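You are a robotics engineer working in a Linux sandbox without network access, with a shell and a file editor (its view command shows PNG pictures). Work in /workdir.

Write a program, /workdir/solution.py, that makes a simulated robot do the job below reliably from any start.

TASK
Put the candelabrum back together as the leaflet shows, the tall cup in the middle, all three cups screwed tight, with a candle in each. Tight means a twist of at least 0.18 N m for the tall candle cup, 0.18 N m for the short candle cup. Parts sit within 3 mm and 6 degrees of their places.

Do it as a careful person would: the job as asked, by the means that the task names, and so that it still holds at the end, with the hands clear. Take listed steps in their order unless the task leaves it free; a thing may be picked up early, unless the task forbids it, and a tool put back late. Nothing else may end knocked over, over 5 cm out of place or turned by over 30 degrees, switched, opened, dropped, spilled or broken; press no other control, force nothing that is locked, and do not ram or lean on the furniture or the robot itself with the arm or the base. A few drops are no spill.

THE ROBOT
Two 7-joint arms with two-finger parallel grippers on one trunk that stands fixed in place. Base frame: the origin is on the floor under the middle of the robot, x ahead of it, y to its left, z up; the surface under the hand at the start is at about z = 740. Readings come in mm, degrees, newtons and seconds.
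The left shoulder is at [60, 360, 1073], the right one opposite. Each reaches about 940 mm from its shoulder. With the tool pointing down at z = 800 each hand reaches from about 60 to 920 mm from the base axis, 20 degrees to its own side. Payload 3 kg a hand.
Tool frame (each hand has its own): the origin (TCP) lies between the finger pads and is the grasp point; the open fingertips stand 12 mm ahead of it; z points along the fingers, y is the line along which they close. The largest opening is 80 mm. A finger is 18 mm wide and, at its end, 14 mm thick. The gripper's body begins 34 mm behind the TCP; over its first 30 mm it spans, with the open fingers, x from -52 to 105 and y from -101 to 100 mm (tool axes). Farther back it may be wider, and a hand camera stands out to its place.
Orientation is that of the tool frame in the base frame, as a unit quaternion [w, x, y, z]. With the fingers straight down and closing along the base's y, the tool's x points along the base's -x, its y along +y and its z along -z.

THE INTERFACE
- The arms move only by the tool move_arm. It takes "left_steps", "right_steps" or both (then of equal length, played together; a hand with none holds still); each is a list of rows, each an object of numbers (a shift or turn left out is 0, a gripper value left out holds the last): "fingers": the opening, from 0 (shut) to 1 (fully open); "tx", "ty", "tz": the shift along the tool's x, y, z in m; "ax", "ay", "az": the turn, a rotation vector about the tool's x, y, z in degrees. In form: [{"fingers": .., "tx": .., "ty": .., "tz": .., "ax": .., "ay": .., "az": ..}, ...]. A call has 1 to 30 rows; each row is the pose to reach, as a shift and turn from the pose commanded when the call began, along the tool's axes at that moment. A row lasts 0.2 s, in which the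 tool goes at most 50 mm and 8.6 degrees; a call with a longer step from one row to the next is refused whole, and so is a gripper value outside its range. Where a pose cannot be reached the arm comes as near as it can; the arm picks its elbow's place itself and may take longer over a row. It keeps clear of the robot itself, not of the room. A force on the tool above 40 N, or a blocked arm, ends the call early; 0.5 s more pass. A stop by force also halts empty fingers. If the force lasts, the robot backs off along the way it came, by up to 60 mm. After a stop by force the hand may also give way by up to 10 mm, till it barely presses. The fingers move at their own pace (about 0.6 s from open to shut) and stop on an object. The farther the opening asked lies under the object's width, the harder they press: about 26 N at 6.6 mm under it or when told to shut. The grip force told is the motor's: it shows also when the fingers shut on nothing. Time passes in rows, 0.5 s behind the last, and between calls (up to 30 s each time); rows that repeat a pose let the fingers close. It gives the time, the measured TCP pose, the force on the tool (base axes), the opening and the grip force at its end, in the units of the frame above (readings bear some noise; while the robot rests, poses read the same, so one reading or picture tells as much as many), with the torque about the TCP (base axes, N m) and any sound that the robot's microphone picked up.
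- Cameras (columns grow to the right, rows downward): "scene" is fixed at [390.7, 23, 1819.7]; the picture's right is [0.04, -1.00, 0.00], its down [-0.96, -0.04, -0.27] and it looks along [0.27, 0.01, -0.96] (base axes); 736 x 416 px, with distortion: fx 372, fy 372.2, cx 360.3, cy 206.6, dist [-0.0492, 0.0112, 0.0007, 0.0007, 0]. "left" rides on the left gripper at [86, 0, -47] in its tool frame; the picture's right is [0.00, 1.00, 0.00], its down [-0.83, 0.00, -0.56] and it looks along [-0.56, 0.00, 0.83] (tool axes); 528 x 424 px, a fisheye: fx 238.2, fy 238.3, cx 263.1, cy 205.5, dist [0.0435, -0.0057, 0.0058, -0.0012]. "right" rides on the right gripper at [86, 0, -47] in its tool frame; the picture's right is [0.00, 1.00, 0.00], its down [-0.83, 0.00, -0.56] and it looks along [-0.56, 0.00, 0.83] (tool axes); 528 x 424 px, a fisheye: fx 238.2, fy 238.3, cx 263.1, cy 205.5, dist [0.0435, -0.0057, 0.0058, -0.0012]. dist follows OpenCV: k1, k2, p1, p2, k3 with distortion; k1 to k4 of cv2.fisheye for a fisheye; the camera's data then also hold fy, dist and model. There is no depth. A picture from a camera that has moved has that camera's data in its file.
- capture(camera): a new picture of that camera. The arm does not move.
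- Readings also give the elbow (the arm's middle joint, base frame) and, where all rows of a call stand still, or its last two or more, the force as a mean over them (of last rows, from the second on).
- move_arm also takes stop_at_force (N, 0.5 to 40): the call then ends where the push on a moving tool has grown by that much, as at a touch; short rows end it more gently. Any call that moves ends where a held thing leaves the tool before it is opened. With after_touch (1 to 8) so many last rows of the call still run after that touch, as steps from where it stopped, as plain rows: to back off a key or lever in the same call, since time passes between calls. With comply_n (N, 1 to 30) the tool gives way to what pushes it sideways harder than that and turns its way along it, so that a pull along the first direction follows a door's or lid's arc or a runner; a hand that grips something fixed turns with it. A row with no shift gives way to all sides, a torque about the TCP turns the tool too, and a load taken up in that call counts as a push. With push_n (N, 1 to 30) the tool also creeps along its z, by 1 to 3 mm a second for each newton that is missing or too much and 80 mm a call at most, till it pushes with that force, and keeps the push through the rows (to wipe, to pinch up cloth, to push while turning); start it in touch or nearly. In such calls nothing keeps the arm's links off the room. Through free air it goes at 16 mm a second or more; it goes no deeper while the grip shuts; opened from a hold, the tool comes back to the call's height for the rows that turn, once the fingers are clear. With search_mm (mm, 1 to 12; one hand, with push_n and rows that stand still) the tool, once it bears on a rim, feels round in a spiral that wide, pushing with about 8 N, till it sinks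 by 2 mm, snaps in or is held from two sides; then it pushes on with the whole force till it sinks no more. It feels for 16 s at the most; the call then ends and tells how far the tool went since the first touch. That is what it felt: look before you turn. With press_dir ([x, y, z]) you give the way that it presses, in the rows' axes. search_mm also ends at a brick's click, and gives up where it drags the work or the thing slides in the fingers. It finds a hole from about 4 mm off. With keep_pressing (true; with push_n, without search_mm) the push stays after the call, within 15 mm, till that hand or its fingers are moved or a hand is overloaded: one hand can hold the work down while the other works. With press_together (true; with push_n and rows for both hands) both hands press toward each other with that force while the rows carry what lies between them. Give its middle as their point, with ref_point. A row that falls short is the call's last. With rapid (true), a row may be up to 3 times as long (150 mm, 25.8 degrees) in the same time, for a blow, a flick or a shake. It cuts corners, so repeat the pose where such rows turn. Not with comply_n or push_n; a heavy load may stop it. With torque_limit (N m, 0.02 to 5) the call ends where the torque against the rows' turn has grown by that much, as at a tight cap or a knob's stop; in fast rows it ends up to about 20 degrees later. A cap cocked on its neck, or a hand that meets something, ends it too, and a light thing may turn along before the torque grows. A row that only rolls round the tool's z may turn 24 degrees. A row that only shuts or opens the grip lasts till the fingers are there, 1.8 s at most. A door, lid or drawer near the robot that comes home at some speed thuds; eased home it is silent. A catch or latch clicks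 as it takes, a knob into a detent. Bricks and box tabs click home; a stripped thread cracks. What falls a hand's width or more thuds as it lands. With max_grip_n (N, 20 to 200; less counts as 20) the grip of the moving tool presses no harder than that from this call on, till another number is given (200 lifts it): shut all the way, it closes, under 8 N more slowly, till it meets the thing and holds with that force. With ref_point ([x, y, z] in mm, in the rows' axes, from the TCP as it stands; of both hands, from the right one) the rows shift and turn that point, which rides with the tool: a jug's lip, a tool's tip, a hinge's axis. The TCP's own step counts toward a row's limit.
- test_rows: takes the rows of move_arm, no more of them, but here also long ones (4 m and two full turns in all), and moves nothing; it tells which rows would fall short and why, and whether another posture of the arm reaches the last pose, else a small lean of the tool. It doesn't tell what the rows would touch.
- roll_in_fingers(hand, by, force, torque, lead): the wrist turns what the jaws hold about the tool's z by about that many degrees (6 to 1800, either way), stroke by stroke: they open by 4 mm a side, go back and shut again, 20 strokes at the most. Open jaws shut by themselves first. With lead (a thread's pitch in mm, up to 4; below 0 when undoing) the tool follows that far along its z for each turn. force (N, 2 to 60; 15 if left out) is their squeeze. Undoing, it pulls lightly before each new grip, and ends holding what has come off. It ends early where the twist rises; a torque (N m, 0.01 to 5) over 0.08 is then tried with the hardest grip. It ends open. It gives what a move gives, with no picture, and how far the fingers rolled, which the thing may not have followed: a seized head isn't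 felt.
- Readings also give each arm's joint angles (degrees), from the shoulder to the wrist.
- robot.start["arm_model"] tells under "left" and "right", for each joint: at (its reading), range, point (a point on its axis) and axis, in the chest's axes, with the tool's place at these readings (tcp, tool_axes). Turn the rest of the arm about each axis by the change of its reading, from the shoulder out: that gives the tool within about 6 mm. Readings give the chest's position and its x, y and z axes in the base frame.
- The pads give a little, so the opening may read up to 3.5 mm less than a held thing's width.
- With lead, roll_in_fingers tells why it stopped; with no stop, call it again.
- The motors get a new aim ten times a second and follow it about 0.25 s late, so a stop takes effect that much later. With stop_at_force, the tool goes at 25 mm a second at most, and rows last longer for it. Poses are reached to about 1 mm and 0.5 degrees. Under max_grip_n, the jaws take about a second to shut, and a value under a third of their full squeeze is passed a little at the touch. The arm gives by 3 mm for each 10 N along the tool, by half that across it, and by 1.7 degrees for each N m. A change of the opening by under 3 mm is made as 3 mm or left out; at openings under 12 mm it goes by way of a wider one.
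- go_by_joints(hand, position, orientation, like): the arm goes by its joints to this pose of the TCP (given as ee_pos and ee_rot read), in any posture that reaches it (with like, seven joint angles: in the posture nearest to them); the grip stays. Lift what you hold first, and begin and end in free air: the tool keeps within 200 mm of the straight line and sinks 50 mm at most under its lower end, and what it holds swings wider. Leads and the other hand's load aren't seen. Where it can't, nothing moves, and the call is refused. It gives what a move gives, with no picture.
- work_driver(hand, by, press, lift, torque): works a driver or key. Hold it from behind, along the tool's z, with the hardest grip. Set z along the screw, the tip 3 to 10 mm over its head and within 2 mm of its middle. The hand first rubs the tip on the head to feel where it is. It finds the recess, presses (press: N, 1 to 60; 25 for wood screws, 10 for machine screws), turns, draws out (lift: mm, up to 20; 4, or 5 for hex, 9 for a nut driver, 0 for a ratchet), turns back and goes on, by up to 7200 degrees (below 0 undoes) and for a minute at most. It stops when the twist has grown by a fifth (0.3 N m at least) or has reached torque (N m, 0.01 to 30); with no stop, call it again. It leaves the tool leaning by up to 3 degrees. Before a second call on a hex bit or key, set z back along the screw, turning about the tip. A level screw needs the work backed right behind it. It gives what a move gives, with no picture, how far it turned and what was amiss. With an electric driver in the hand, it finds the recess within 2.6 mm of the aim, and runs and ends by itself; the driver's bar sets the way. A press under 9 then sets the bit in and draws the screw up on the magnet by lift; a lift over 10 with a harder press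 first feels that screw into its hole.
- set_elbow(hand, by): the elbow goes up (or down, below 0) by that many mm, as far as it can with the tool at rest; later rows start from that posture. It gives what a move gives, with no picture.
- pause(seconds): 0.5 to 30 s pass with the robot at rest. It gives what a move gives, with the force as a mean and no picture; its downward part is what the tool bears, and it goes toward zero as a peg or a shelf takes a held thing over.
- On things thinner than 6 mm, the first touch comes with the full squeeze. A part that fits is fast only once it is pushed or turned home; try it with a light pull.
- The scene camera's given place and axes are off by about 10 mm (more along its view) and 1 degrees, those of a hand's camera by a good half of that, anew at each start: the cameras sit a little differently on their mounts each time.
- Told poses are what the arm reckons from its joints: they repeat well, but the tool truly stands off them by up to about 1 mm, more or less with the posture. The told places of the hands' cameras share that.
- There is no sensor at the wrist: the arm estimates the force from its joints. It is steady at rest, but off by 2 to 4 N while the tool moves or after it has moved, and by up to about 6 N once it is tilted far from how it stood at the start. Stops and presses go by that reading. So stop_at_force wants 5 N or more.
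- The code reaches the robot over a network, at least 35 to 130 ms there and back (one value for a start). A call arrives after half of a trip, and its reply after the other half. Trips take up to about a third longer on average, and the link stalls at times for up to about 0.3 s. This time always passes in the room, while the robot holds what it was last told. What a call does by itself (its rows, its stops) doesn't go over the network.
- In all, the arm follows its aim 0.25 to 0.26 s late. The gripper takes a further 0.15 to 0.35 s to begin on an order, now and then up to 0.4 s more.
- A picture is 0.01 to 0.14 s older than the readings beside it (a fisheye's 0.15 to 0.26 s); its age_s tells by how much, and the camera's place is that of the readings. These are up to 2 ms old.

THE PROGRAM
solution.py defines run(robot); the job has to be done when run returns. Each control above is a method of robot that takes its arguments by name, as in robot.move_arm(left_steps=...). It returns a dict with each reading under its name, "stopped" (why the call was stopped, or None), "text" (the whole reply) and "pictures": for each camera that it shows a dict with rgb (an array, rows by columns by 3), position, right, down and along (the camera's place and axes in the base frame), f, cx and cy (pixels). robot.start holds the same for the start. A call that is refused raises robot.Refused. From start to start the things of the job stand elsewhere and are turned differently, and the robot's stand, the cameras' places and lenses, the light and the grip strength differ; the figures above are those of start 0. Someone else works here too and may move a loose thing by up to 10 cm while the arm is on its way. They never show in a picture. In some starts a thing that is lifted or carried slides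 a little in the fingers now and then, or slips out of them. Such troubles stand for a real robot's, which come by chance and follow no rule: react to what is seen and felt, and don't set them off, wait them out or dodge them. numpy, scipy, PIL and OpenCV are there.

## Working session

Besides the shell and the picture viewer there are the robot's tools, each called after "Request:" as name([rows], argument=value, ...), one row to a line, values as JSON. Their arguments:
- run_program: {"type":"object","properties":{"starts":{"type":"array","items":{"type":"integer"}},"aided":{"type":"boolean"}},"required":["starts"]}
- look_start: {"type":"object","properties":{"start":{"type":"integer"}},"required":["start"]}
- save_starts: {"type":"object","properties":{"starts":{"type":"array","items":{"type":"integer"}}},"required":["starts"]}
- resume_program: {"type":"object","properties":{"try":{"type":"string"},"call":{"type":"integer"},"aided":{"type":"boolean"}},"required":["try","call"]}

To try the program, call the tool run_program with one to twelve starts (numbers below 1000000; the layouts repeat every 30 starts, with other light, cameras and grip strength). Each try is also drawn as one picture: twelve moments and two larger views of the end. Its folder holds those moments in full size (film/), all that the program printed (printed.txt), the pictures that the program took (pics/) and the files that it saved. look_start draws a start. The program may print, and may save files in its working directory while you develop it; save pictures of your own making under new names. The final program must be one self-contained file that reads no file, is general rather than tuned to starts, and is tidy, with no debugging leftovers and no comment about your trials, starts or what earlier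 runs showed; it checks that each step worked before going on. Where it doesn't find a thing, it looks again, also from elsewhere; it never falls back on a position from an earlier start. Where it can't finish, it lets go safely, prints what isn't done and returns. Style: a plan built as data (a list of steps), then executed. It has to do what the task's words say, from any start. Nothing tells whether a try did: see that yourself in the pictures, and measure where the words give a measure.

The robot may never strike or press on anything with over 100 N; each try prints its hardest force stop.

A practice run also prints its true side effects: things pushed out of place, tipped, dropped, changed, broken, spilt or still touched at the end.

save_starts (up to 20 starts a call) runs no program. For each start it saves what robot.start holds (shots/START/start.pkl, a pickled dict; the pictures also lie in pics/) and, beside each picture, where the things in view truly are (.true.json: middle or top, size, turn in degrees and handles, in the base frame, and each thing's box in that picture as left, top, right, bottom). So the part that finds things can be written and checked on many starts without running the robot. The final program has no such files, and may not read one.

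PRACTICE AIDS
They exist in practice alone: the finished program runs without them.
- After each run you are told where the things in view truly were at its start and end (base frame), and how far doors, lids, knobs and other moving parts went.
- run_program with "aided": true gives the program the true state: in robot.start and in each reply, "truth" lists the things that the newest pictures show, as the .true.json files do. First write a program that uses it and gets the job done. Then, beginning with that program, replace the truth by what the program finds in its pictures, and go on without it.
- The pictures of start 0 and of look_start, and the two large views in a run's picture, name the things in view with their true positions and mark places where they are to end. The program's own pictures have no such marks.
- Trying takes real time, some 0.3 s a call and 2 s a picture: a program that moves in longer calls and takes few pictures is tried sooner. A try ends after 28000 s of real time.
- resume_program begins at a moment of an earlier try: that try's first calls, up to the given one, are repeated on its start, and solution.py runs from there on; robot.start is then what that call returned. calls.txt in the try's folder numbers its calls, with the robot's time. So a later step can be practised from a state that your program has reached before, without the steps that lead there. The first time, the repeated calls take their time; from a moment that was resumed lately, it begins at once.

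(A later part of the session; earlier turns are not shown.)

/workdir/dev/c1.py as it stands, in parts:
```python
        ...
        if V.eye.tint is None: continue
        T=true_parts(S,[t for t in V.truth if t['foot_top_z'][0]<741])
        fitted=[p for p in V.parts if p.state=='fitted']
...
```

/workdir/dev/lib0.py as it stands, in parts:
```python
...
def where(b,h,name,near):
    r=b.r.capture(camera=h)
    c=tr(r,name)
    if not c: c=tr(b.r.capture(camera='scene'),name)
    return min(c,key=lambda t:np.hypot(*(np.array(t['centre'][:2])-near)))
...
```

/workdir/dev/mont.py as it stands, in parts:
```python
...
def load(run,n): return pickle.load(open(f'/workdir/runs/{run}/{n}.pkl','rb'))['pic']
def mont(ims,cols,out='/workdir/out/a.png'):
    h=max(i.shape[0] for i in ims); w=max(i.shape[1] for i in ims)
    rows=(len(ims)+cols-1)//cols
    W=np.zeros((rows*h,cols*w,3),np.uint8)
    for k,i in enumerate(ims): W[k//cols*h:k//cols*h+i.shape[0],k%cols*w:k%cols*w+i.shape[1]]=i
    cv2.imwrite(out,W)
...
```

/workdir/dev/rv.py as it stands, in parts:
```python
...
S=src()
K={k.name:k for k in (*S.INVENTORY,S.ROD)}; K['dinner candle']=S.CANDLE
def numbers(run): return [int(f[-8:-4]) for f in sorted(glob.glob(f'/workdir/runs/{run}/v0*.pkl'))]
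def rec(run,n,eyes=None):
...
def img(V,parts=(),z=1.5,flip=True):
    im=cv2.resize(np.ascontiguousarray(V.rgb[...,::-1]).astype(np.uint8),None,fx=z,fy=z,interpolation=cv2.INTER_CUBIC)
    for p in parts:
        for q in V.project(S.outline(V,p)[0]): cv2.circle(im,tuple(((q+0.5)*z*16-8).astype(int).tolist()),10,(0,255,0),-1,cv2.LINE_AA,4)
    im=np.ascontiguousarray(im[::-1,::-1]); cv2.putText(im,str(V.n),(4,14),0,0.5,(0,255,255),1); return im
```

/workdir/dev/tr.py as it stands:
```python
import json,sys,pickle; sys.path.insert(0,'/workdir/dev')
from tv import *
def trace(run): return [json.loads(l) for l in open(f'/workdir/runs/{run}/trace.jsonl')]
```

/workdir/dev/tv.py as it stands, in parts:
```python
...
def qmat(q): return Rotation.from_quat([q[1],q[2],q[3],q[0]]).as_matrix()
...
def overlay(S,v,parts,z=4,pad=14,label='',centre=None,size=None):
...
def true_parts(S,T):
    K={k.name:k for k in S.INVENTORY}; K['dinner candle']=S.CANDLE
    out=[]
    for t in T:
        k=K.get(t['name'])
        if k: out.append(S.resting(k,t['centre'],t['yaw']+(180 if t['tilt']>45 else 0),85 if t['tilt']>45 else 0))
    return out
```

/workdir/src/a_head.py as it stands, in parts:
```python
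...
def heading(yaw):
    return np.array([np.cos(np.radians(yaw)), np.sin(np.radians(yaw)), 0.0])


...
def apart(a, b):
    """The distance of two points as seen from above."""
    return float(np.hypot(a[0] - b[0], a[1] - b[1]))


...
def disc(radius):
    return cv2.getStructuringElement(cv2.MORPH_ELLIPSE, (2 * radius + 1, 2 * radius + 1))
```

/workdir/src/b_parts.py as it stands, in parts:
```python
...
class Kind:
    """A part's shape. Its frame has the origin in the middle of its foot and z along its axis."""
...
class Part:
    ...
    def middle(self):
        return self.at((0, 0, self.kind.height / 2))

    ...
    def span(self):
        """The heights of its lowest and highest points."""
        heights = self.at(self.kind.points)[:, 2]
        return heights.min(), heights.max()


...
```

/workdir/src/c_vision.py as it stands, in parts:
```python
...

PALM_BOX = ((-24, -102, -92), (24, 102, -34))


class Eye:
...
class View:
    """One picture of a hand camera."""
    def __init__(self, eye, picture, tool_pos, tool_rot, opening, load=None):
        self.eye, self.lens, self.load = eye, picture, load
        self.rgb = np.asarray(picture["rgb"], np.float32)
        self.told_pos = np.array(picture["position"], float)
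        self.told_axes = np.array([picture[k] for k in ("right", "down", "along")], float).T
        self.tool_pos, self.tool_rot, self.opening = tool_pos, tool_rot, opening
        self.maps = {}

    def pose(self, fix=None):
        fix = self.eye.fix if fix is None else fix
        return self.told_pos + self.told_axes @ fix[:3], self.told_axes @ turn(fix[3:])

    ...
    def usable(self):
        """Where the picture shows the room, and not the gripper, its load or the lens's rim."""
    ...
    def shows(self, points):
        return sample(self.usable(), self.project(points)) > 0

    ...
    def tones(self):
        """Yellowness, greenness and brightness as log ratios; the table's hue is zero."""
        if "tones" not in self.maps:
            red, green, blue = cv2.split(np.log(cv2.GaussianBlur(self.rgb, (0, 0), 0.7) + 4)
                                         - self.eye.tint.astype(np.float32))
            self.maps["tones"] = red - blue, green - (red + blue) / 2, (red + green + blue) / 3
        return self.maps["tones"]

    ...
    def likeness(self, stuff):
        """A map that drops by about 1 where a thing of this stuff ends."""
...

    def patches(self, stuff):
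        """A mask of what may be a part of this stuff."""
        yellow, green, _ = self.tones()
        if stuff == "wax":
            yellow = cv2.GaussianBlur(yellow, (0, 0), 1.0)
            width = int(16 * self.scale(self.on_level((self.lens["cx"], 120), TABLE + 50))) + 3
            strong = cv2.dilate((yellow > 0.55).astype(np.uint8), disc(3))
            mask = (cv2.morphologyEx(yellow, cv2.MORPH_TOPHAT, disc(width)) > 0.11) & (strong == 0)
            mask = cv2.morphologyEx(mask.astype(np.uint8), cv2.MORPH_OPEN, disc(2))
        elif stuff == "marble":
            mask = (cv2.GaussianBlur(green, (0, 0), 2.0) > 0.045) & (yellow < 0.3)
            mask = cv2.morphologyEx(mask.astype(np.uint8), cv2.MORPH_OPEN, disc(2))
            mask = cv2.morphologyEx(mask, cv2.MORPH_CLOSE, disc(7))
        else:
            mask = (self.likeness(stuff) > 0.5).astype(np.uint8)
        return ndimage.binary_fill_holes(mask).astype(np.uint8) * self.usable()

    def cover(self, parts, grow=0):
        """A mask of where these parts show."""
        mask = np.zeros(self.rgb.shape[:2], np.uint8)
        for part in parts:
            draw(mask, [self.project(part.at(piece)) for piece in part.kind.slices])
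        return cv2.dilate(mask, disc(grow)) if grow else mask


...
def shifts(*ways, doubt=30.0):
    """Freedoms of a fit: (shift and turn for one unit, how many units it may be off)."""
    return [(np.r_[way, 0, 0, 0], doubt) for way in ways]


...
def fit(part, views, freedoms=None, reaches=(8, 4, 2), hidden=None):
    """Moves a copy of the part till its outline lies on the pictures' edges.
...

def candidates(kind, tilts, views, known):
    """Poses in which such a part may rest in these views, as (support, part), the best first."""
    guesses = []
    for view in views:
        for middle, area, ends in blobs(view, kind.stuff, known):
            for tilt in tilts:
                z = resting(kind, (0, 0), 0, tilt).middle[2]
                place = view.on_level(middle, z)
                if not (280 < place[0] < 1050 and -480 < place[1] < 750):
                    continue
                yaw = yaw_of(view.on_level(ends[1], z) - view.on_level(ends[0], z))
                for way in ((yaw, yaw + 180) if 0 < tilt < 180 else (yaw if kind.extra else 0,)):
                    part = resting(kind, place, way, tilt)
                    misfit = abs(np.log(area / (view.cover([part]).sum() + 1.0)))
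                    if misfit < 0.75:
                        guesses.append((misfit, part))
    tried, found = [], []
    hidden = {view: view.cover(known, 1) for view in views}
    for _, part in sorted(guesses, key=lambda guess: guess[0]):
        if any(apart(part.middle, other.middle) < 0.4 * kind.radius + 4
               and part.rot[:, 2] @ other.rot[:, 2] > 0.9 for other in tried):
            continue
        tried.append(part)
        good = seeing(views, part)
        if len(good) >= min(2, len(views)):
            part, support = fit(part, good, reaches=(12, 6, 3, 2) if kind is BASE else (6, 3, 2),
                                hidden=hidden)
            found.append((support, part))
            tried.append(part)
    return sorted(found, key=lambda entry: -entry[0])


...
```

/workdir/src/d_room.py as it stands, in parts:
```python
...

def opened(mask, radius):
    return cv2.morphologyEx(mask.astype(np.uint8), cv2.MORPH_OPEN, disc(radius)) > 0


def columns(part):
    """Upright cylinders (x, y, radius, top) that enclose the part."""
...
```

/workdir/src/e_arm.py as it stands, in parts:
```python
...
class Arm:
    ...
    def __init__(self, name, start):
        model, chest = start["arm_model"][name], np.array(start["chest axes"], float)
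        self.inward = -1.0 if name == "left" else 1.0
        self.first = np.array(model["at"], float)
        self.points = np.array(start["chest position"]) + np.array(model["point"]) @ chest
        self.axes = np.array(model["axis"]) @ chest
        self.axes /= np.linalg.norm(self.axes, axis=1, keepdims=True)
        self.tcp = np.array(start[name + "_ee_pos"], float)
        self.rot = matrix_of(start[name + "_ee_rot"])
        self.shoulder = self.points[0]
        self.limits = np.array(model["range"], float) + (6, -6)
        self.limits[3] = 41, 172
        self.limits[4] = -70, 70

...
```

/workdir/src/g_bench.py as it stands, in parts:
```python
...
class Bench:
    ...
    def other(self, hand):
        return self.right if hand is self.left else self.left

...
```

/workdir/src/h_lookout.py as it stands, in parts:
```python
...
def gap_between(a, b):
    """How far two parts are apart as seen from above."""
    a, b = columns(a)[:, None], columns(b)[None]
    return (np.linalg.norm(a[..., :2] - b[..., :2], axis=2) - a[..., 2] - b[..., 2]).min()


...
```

```bash
cd /workdir && python - <<'EOF'
import re
p='src/c_vision.py'; s=open(p).read()
s=s.replace('''PALM_BOX = ((-24, -102, -92), (24, 102, -34))
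''','''PALM_BOX = ((-24, -102, -92), (24, 102, -34))
MOUNT = np.array([86.0, 0.0, -47.0])        # where a camera is meant to sit in the tool frame
''')
s=s.replace('self.told_pos = np.array(picture["position"], float)','self.told_pos = tool_pos + tool_rot @ MOUNT')
open(p,'w').write(s)
EOF
export OMP_NUM_THREADS=1; cat > dev/c3.py <<'EOF'
# aim variants against where the parts really went on
import sys; sys.path.insert(0,'/workdir/dev')
from rv import *
import re
rows=[]
for run in sys.argv[1:]:
    T={r['n']:r for r in trace(run)}; log=open(f'/workdir/runs/{run}/log.txt').read()
    for m in re.finditer(r'\[(\d+) t=\d+\]    aim view 0',log):
        n=int(m[1]); V=rec(run,n)
        if not V.load: continue
        V.eye.fix=V.eye.fix+np.r_[V.told_axes.T@V.tool_rot@[-0.2,0,-0.4],0,0,0]
        k=n+1
        while 'fingers' not in T[k]['kw'].get('left_steps',[0,{}])[1]: k+=1
        P=np.array(T[k-1]['left_ee_pos']); R=qmat(T[k-1]['left_ee_rot']); hold=V.state['hold']
        hp=S.Part(K[hold[0]],P+R@hold[1],R@hold[2]); actual=hp.middle[:2]
        rod=V.parts[-1]; fitted=[p for p in V.parts[:-1] if p.state=='fitted']
        top=max([p.span[1] for p in fitted]+[775])-740
        def steel(lo): return S.Part(S.Kind('e','steel',((3.9,lo),(3.9,178),(2.9,179))),rod.pos.copy(),state='fitted')
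        side=S.shifts((1,0,0),(0,1,0),doubt=2)
        a,sa=S.fit(steel(165),[V],side,(6,4,2,2))
        b,sb=S.fit(steel(min(top+4,165)),[V],side,(6,4,2,2))
        c=None
        if fitted and fitted[-1].kind is not S.ARM:
            tp=max(fitted,key=lambda p:p.pos[2]); c,sc=S.fit(tp,[V],side,(6,4,2,2),{V:V.cover([p for p in fitted if p is not tp and p.kind.stuff==tp.kind.stuff]+[steel(min(top,165))],1)})
        bare=S.View(V.eye,V.lens,V.tool_pos,V.tool_rot,V.opening)
        h,sh=S.fit(V.load,[bare],side,(6,4,2,2))
        f=-V.tool_rot[:2,0]/np.linalg.norm(V.tool_rot[:2,0]); A=np.array([f,V.tool_rot[:2,1]])
        e=lambda q:A@(q.pos[:2]-actual)
        print(run[-2:],n,f'{hold[0][:8]:8}','searched' if k>n+3 else '        ','tip',e(a),f'{sa:.2f}','rod',e(b),f'{sb:.2f}','stack',(e(c),f'{sc:.2f}') if c else None,'held',A@(h.pos-V.load.pos)[:2],f'{sh:.2f}')
EOF
python dev/c3.py 013_start0 013_start2 013_start5 013_start9
```

```text
t0 37 bell foo searched tip [-1.41  0.57] 0.85 rod [-1.29  0.39] 0.75 stack None held [-0.77  0.52] 0.81
t0 54 fluted s searched tip [-1.32  0.69] 0.94 rod [-1.23  0.62] 0.87 stack (array([0.18, 0.77]), '0.92') held [0.08 0.5 ] 0.89
t0 69 ruby gla searched tip [ 0.07 -0.21] 0.87 rod [ 0.18 -0.24] 0.82 stack (array([ 0.74, -0.01]), '0.98') held [0.84 0.24] 0.40
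t0 84 beaded c searched tip [-1.06  0.  ] 0.85 rod [-1.08  0.14] 0.81 stack (array([0.35, 0.44]), '0.62') held [1.65 0.45] 0.71
t0 99 cross ar searched tip [-1.26  0.24] 0.75 rod [-1.    0.33] 0.69 stack (array([-0.38,  0.03]), '0.96') held [-0.    0.46] 0.64
t0 118 spool ne          tip [-0.56  0.91] 0.83 rod [-0.05  0.9 ] 0.89 stack None held [1.59 0.27] 0.74
t0 136 drip pan searched tip [-1.19  0.04] 0.88 rod [-1.19  0.04] 0.88 stack (array([-0.75, -0.01]), '0.83') held [-0.05  0.42] 0.84
t0 167 tall can          tip [-0.99  0.04] 0.78 rod [-0.99  0.04] 0.78 stack (array([-0.48,  0.14]), '0.81') held [-0.96  0.62] 0.78
t2 37 bell foo searched tip [-1.55  0.89] 0.88 rod [-1.17  0.88] 0.71 stack None held [-0.59  0.37] 0.73
t2 52 fluted s          tip [-1.43  0.11] 0.95 rod [-1.44  0.09] 0.89 stack (array([0.43, 0.04]), '0.94') held [-1.03  0.27] 0.76
t2 66 ruby gla          tip [-1.01 -0.01] 0.91 rod [-0.97 -0.01] 0.80 stack (array([ 0.03, -0.38]), '0.98') held [-1.08  0.25] 0.32
t2 81 beaded c searched tip [-0.89 -0.05] 0.92 rod [-1.21 -0.06] 0.97 stack (array([ 1.8, -0.3]), '0.72') held [0.67 0.41] 0.60
t2 96 cross ar searched tip [-1.92  0.52] 0.88 rod [-1.65  0.46] 0.82 stack (array([-1.15,  0.28]), '0.82') held [0.19 0.64] 0.44
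t2 111 spool ne searched tip [-0.76  0.42] 0.79 rod [-0.33  0.39] 0.82 stack None held [-0.67  0.09] 0.73
t2 126 drip pan          tip [-1.1  -0.59] 0.81 rod [-1.1  -0.59] 0.81 stack (array([ 0.45, -0.71]), '0.81') held [-0.03  0.22] 0.77
t2 154 tall can          tip [ 0.25 -0.39] 0.94 rod [ 0.25 -0.39] 0.94 stack (array([0.69, 0.04]), '0.75') held [-1.05 -0.09] 0.52
t5 42 bell foo searched tip [-1.33  0.3 ] 0.85 rod [-0.93  0.16] 0.68 stack None held [0.02 0.36] 0.76
t5 57 fluted s          tip [-0.45  0.6 ] 0.78 rod [-0.4   0.61] 0.67 stack (array([1.06, 0.17]), '0.87') held [-2.03  0.43] 0.71
t5 71 ruby gla          tip [-0.41  0.73] 0.73 rod [-0.43  0.69] 0.65 stack (array([0.82, 0.57]), '0.92') held [0.55 0.28] 0.41
t5 87 beaded c searched tip [-1.19  0.45] 0.72 rod [-2.07  0.41] 0.63 stack (array([-0.04,  0.65]), '0.74') held [0.51 0.16] 0.76
t5 104 cross ar searched tip [-0.05  0.27] 0.71 rod [-1.43  0.14] 0.63 stack (array([0.59, 0.2 ]), '0.96') held [1.16 0.52] 0.52
t5 121 spool ne searched tip [-0.56  0.17] 0.73 rod [-0.12  0.21] 0.76 stack None held [0.1  0.15] 0.93
t5 136 drip pan          tip [-0.23  0.18] 0.81 rod [-0.23  0.18] 0.81 stack (array([ 1.36, -0.07]), '0.89') held [1.57 0.22] 0.81
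t5 183 tall can searched tip [-1.81 -0.21] 0.93 rod [-1.81 -0.21] 0.93 stack (array([-2.03,  0.01]), '0.88') held [-2.56 -0.13] 0.62
t9 42 bell foo          tip [-0.51  0.18] 0.83 rod [-0.21 -0.04] 0.86 stack None held [ 0.94 -0.49] 0.65
```

```bash
cd /workdir && export OMP_NUM_THREADS=1; python - <<'EOF'
import sys; sys.path.insert(0,'dev')
from rv import *
ims=[]
for run,ns in (('013_start0',(54,69,136,189,203,218)),('013_start2',(52,66,126,188,197,200)),('013_start5',(57,87,136,183,207,213))):
  for n in ns:
    V=rec(run,n); t=[t for t in V.truth if t['name']=='cross arm']
    rod=V.parts[-1]
    if n>185:
        a=t[0]; c=[rod.pos+s*85*S.heading(a['yaw']) for s in (1,-1)]; c=min(c,key=lambda c:S.apart(c,V.tool_pos)); e=S.Part(S.Kind('e','steel',((3.6,148),(3.6,159),(2.6,160))),c,state='fitted')
    else: e=S.Part(S.Kind('e','steel',((3.9,165),(3.9,178),(2.9,179))),rod.pos.copy(),state='fitted')
    e,s=S.fit(e,[V],S.shifts((1,0,0),(0,1,0),doubt=2),(6,4,2,2))
    ims.append(overlay(S,V,[e],z=-280,size=56,label=f'{n} {s:.2f}'))
mont(ims,6)
EOF
```

```text
(no output)
```

View /workdir/out/a.png

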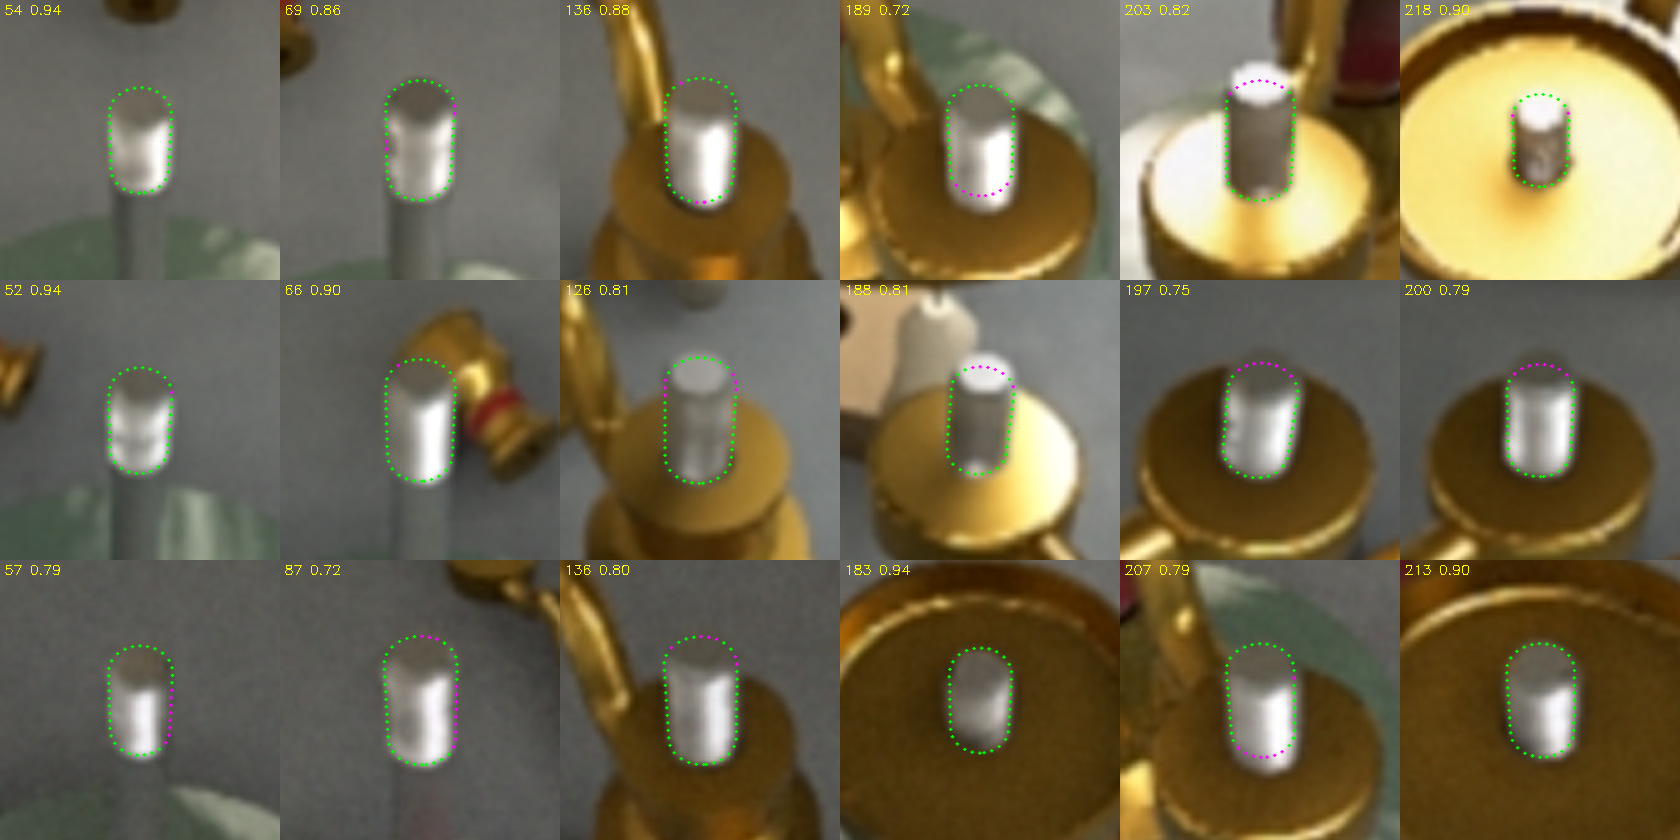

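```bash
cd /workdir && export OMP_NUM_THREADS=1; grep -v "put lost.*-5[0-9][0-9]\|put lost.*-49" runs/013_start5/log.txt | head -12 | cut -c1-160; cat > dev/c4.py <<'EOF'
# presence statistics: true loose parts against ghosts at empty places
import sys; sys.path.insert(0,'/workdir/dev')
from rv import *
rng=np.random.default_rng(0); out=[]
for run in sys.argv[1:]:
    for n in numbers(run)[12::2]:
        V=rec(run,n); loose=[p for p in V.parts if p.state=='loose']; known=[p for p in V.parts if p.state in('loose','fitted')]
        T=true_parts(S,[t for t in V.truth if t['foot_top_z'][0]<741])
        for p in loose:
            ok=any(t.kind is p.kind and S.apart(t.middle,p.middle)<6 for t in T)
            if not ok: continue
            g=S.replace(p,pos=p.pos+rng.uniform(25,100)*S.heading(rng.uniform(0,360)))
            for real,q in ((1,p),(0,g)):
                if not real and any(S.gap_between(q,o)<0 for o in known if o is not p): continue
                cam=V.pose()[0]; far=np.linalg.norm(q.middle-cam)
                hid=V.cover([o for o in known if o is not p and (o.kind.stuff==p.kind.stuff or np.linalg.norm(o.middle-cam)<far)],1)
                own=V.cover([q])>0; vis=own&(hid==0)&(V.usable()>0)
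                if own.sum()==0 or vis.sum()<0.4*own.sum() or V.shows(q.at(q.kind.points)).mean()<0.5: continue
                s,sup=S.fit(q,[V],reaches=(5,3,2),hidden={V:hid})
                out.append((run[-1],n,p.kind.name,real,S.apart(cam,q.middle),(cam[2]-q.middle[2])/S.apart(cam,q.middle),int(vis.sum()),sup,S.apart(s.middle,q.middle),V.patches(p.kind.stuff)[vis].mean()))
pickle.dump(out,open(f'/workdir/out/pres_{sys.argv[1]}.pkl','wb'))
EOF
(python dev/c4.py 013_start0 013_start9 & python dev/c4.py 013_start2 013_start5; wait); python - <<'EOF'
import pickle,numpy as np
np.set_printoptions(precision=2,suppress=True,linewidth=170)
D=pickle.load(open('out/pres_013_start0.pkl','rb'))+pickle.load(open('out/pres_013_start2.pkl','rb'))
for k in sorted({d[2] for d in D}):
    for real in (1,0):
        A=np.array([d[4:] for d in D if d[2]==k and d[3]==real and d[4]<330 and d[5]>0.5])
        if len(A): print(f'{k:17}',real,len(A),'support',np.percentile(A[:,3],[0,5,50,95,100]),'shift',np.percentile(A[:,4],[50,95,100]),'share',np.percentile(A[:,5],[0,5,50,95,100]))
EOF
```

```text
[28 t=52] surveyed [-0.38 -2.8   5.48 -0.53  0.59  0.07] [ 5.400e-01  5.380e+00  1.768e+01  4.100e-01  1.000e-02 -5.800e-01]
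[28 t=52] pick left bell foot@[687.2, 532.8, 740.0] [687.2, 532.8, 753.5, 15.0, 0.0]
[32 t=74]    put lost bell foot@[687.2, 532.8, 740.0] -> bell foot@[741.3, 534.7, 740.0] [0. 0. 1.]
[32 t=74]   !! pick Upset the bell foot isn't where it was
[33 t=76] pick left bell foot@[741.3, 534.7, 740.0] [741.3, 534.7, 753.5, 30.0, 0.0]
[39 t=85]    lower [742.0, 534.6, 753.5, 30.0, 0.0] 10 -> -0.30
[40 t=87] mount left put the bell foot (middle) [584.1, 272.2, 932.2, 20.5, 0.0]
[42 t=92]    aim view 0 -> [583.3, 272.5, 919.0]
[44 t=95]    lower [583.4, 272.6, 889.2, 20.5, 0.0] 6 -> 41.80
[48 t=105]    is_seated bell foot@[583.3, 272.5, 775.0] view -> True
[48 t=105] pick left fluted stem@[564.4, 570.3, 740.0] [564.4, 570.3, 776.0, 75.0, 0.0]
[54 t=115]    lower [564.7, 570.6, 776.0, 75.0, 0.0] 10 -> -0.20
beaded collar     1 19 support [0.6  0.6  0.83 0.9  0.92] shift [1.57 2.58 2.89] share [0.62 0.64 0.83 0.92 0.92]
beaded collar     0 20 support [0.   0.   0.   0.17 0.32] shift [ 0.    7.89 19.27] share [0.   0.   0.   0.16 0.24]
bell foot         1 6 support [0.74 0.77 0.89 0.94 0.95] shift [0.92 2.31 2.38] share [0.92 0.92 0.93 0.97 0.98]
bell foot         0 6 support [0.   0.   0.   0.07 0.08] shift [2.21 5.27 5.56] share [0.   0.   0.   0.41 0.41]
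candle            1 108 support [0.27 0.58 0.89 0.98 0.99] shift [1.36 4.   5.32] share [0.04 0.3  0.88 0.95 0.99]
candle            0 98 support [0.   0.   0.   0.25 0.67] shift [ 3.48 15.65 26.75] share [0.   0.   0.   0.25 0.55]
cross arm         1 18 support [0.79 0.79 0.84 0.9  0.93] shift [1.25 1.98 2.  ] share [0.69 0.71 0.77 0.91 0.91]
cross arm         0 16 support [0.   0.   0.03 0.28 0.42] shift [ 4.18 11.5  14.65] share [0.   0.   0.01 0.38 0.4 ]
drip pan          1 75 support [0.3  0.4  0.81 0.91 0.96] shift [1.2  5.04 7.48] share [0.56 0.63 0.86 0.93 0.97]
drip pan          0 66 support [0.   0.   0.   0.12 0.17] shift [ 0.   14.64 19.5 ] share [0.   0.   0.   0.24 0.39]
fluted stem       1 18 support [0.85 0.86 0.93 0.97 0.98] shift [0.99 1.47 1.65] share [0.77 0.78 0.88 0.93 0.93]
fluted stem       0 15 support [0.   0.   0.   0.09 0.29] shift [ 0.    6.7  12.66] share [0.   0.   0.   0.07 0.22]
marble base       1 78 support [0.37 0.52 0.67 0.81 0.82] shift [1.31 3.2  3.75] share [0.56 0.69 0.91 0.96 0.97]
marble base       0 5 support [0.02 0.02 0.02 0.05 0.05] shift [ 8.22 14.04 14.93] share [0.22 0.22 0.24 0.39 0.4 ]
ruby glass ball   1 19 support [0.85 0.85 0.91 0.96 0.99] shift [0.88 1.61 1.67] share [0.86 0.87 0.9  0.95 0.95]
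ruby glass ball   0 11 support [0.   0.   0.   0.43 0.82] shift [ 0.   20.02 26.74] share [0.   0.   0.   0.19 0.23]
short candle cup  1 75 support [0.53 0.64 0.83 0.91 0.99] shift [1.1  3.05 3.44] share [0.43 0.74 0.85 0.91 0.97]
short candle cup  0 72 support [0.   0.   0.   0.17 0.27] shift [ 0.   10.03 14.91] share [0.   0.   0.   0.31 0.47]
spool neck        1 28 support [0.88 0.91 0.96 0.99 0.99] shift [1.15 2.79 2.98] share [0.58 0.72 0.79 0.91 0.93]
spool neck        0 25 support [0.   0.   0.   0.16 0.34] shift [ 0.   11.69 14.83] share [0.   0.   0.   0.06 0.17]
tall candle cup   1 35 support [0.67 0.76 0.84 0.93 0.94] shift [1.02 3.38 4.53] share [0.74 0.75 0.84 0.92 0.93]
tall candle cup   0 28 support [0.   0.   0.   0.18 0.2 ] shift [ 0.   9.7 11.1] share [0.   0.   0.   0.31 0.4 ]
```

```bash
cd /workdir && export OMP_NUM_THREADS=1; python - <<'EOF'
import sys; sys.path.insert(0,'dev')
from rv import *
ims=[]
for run,n in (('013_start2',161),('013_start2',188),('013_start2',191),('013_start2',193),('013_start2',195),('013_start9',39)):
    V=rec(run,n); ims.append(img(V,[p for p in V.parts if p.state in('loose','lost') and p.kind is not S.BASE and V.shows(p.middle[None])[0]],1.1))
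mont(ims,3)
EOF
```

```text
(no output)
```

View /workdir/out/a.png

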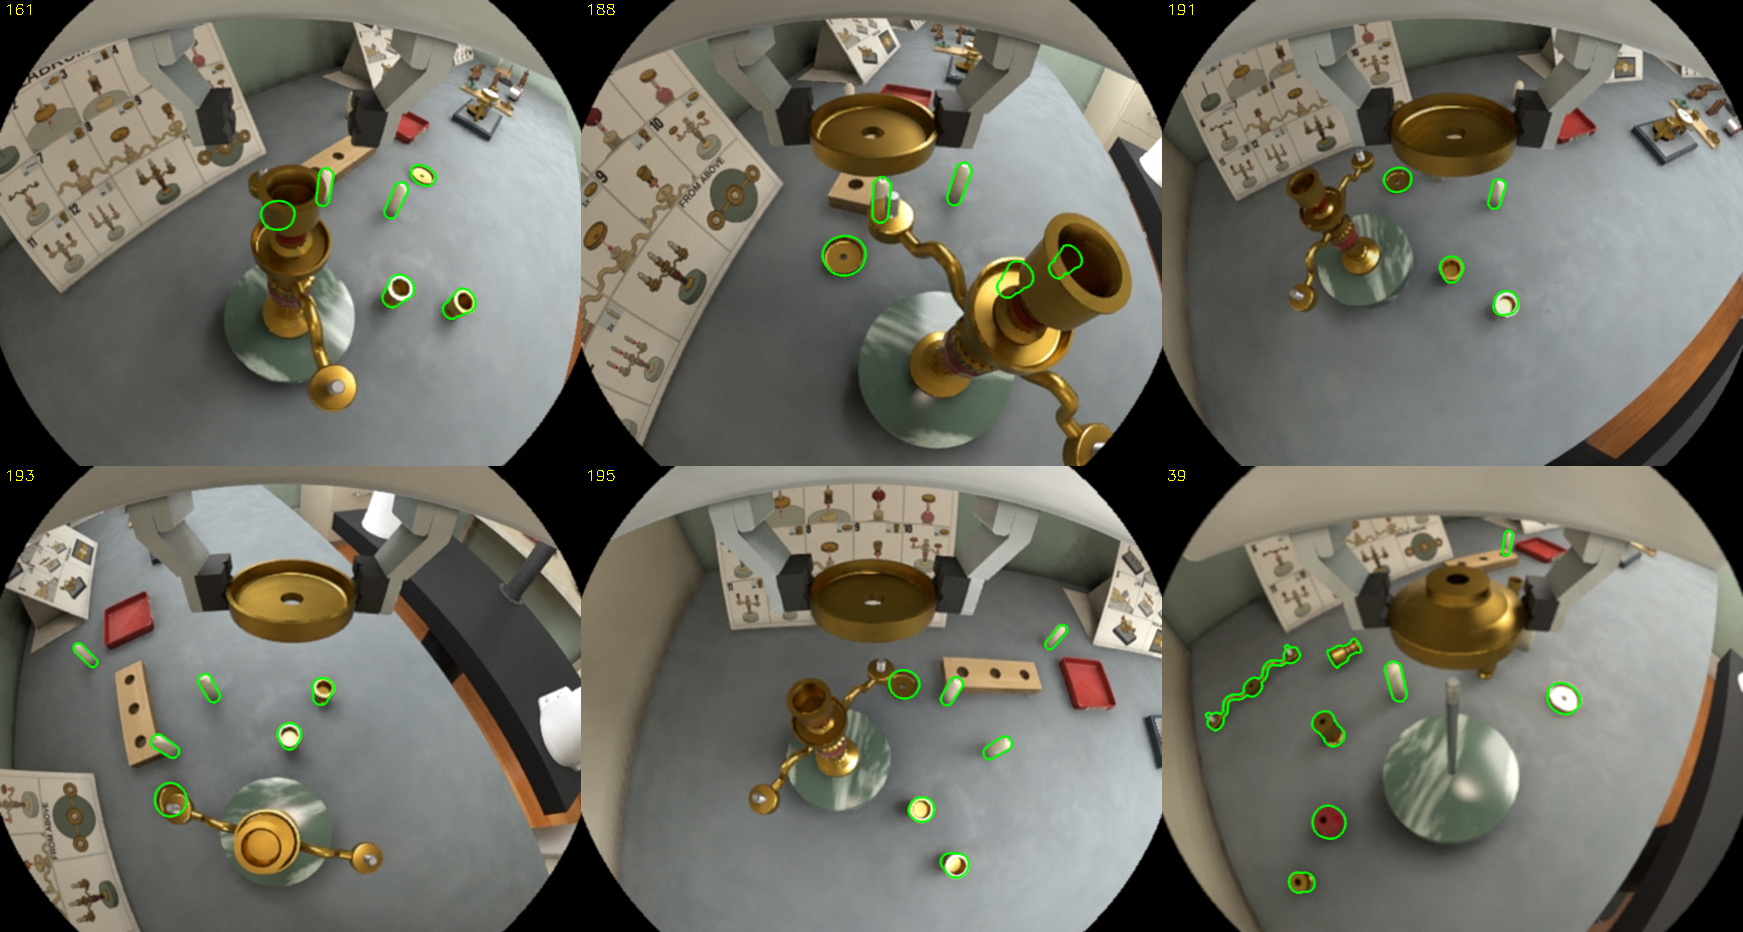

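```bash
cd /workdir && python - <<'EOF'
import pickle
s=pickle.load(open('shots/0/start.pkl','rb')); print(s['arm_model']['left']['range'],s['arm_model']['right']['range'])
def sub(p,*pairs):
    s=open(p).read()
    for a,b in pairs:
        assert s.count(a)==1,(p,a,s.count(a)); s=s.replace(a,b)
    open(p,'w').write(s)
open('dev/ed.py','w').write('''def sub(p,*pairs):
    p='/workdir/src/'+p if '/' not in p else p
    s=open(p).read()
    for a,b in pairs:
        assert s.count(a)==1,(p,a,s.count(a)); s=s.replace(a,b)
    open(p,'w').write(s)
def between(p,a,b,new):
    p='/workdir/src/'+p if '/' not in p else p
    s=open(p).read(); assert s.count(a)==1,(p,a,s.count(a)); i=s.index(a); j=s.index(b,i+1) if b else len(s)
    open(p,'w').write(s[:i]+new+s[j:])
''')
EOF
python - <<'EOF'
import sys; sys.path.insert(0,'/workdir/dev')
from ed import *
sub('c_vision.py',
('''    def patches(self, stuff):
        """A mask of what may be a part of this stuff."""
        yellow, green, _ = self.tones()
''','''    def patches(self, stuff):
        """A mask of what may be a part of this stuff."""
        if (stuff, "patches") not in self.maps:
            self.maps[stuff, "patches"] = ndimage.binary_fill_holes(self.specks(stuff)).astype(np.uint8)
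        return self.maps[stuff, "patches"] * self.usable()

    def specks(self, stuff):
        yellow, green, _ = self.tones()
'''),
('''            mask = cv2.morphologyEx(mask.astype(np.uint8), cv2.MORPH_OPEN, disc(2))
        elif stuff == "marble":
            mask = (cv2.GaussianBlur(green, (0, 0), 2.0) > 0.045) & (yellow < 0.3)
            mask = cv2.morphologyEx(mask.astype(np.uint8), cv2.MORPH_OPEN, disc(2))
            mask = cv2.morphologyEx(mask, cv2.MORPH_CLOSE, disc(7))
        else:
            mask = (self.likeness(stuff) > 0.5).astype(np.uint8)
        return ndimage.binary_fill_holes(mask).astype(np.uint8) * self.usable()
''','''            return opened(mask, 2)
        if stuff == "marble":
            mask = opened((cv2.GaussianBlur(green, (0, 0), 2.0) > 0.045) & (yellow < 0.3), 2)
            return cv2.morphologyEx(mask.astype(np.uint8), cv2.MORPH_CLOSE, disc(7)) > 0
        return self.likeness(stuff) > 0.5

    def votes(self, stuff, hidden):
        """A map with 1 where this stuff shows, -1 where something else does and 0 where it can't be told."""
        return np.where(self.specks(stuff), 1, -1) * self.usable() * (hidden == 0)
'''),
('''def candidates(kind, tilts, views, known):
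    """Poses in which such a part may rest in these views, as (support, part), the best first."""
    guesses = []
''','''def candidates(lost, views, known):
    """Poses in which these lost parts of one kind may rest in the views, as (support, part)."""
    kind, tilts = lost[0].kind, {tilt for part in lost for tilt in part.tilts}
    guesses = [(0.0, replace(part)) for part in lost if not part.tumbled]
'''),
('''            tried.append(part)
    return sorted(found, key=lambda entry: -entry[0])
''','''            tried.append(part)
    return found
'''),
('''        if any(apart(part.middle, other.middle) < 0.4 * kind.radius + 4
               and part.rot[:, 2] @ other.rot[:, 2] > 0.9 for other in tried):
            continue
        tried.append(part)
''','''        if any(apart(part.middle, other.middle) < 0.4 * kind.radius + 4
               and part.rot[:, 2] @ other.rot[:, 2] > 0.9 for other in tried):
            continue
        if misfit:
            tried.append(part)
'''),
('for _, part in sorted(guesses, key=lambda guess: guess[0]):','for misfit, part in sorted(guesses, key=lambda guess: guess[0]):'),
)
sub('d_room.py',('''def opened(mask, radius):
    return cv2.morphologyEx(mask.astype(np.uint8), cv2.MORPH_OPEN, disc(radius)) > 0


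''',''))
sub('a_head.py',('''    return cv2.getStructuringElement(cv2.MORPH_ELLIPSE, (2 * radius + 1, 2 * radius + 1))
''','''    return cv2.getStructuringElement(cv2.MORPH_ELLIPSE, (2 * radius + 1, 2 * radius + 1))


def opened(mask, radius):
    return cv2.morphologyEx(mask.astype(np.uint8), cv2.MORPH_OPEN, disc(radius)) > 0
'''))
EOF
grep -n "misfit" src/c_vision.py
```

```text
[[-164.0, 164.0], [-99.0, 99.0], [-164.0, 164.0], [6.0, 174.0], [-164.0, 164.0], [-33.0, 179.0], [-209.0, 119.0]] [[-164.0, 164.0], [-99.0, 99.0], [-164.0, 164.0], [6.0, 174.0], [-164.0, 164.0], [-33.0, 179.0], [-209.0, 119.0]]
345:                    misfit = abs(np.log(area / (view.cover([part]).sum() + 1.0)))
346:                    if misfit < 0.75:
347:                        guesses.append((misfit, part))
350:    for misfit, part in sorted(guesses, key=lambda guess: guess[0]):
354:        if misfit:
```

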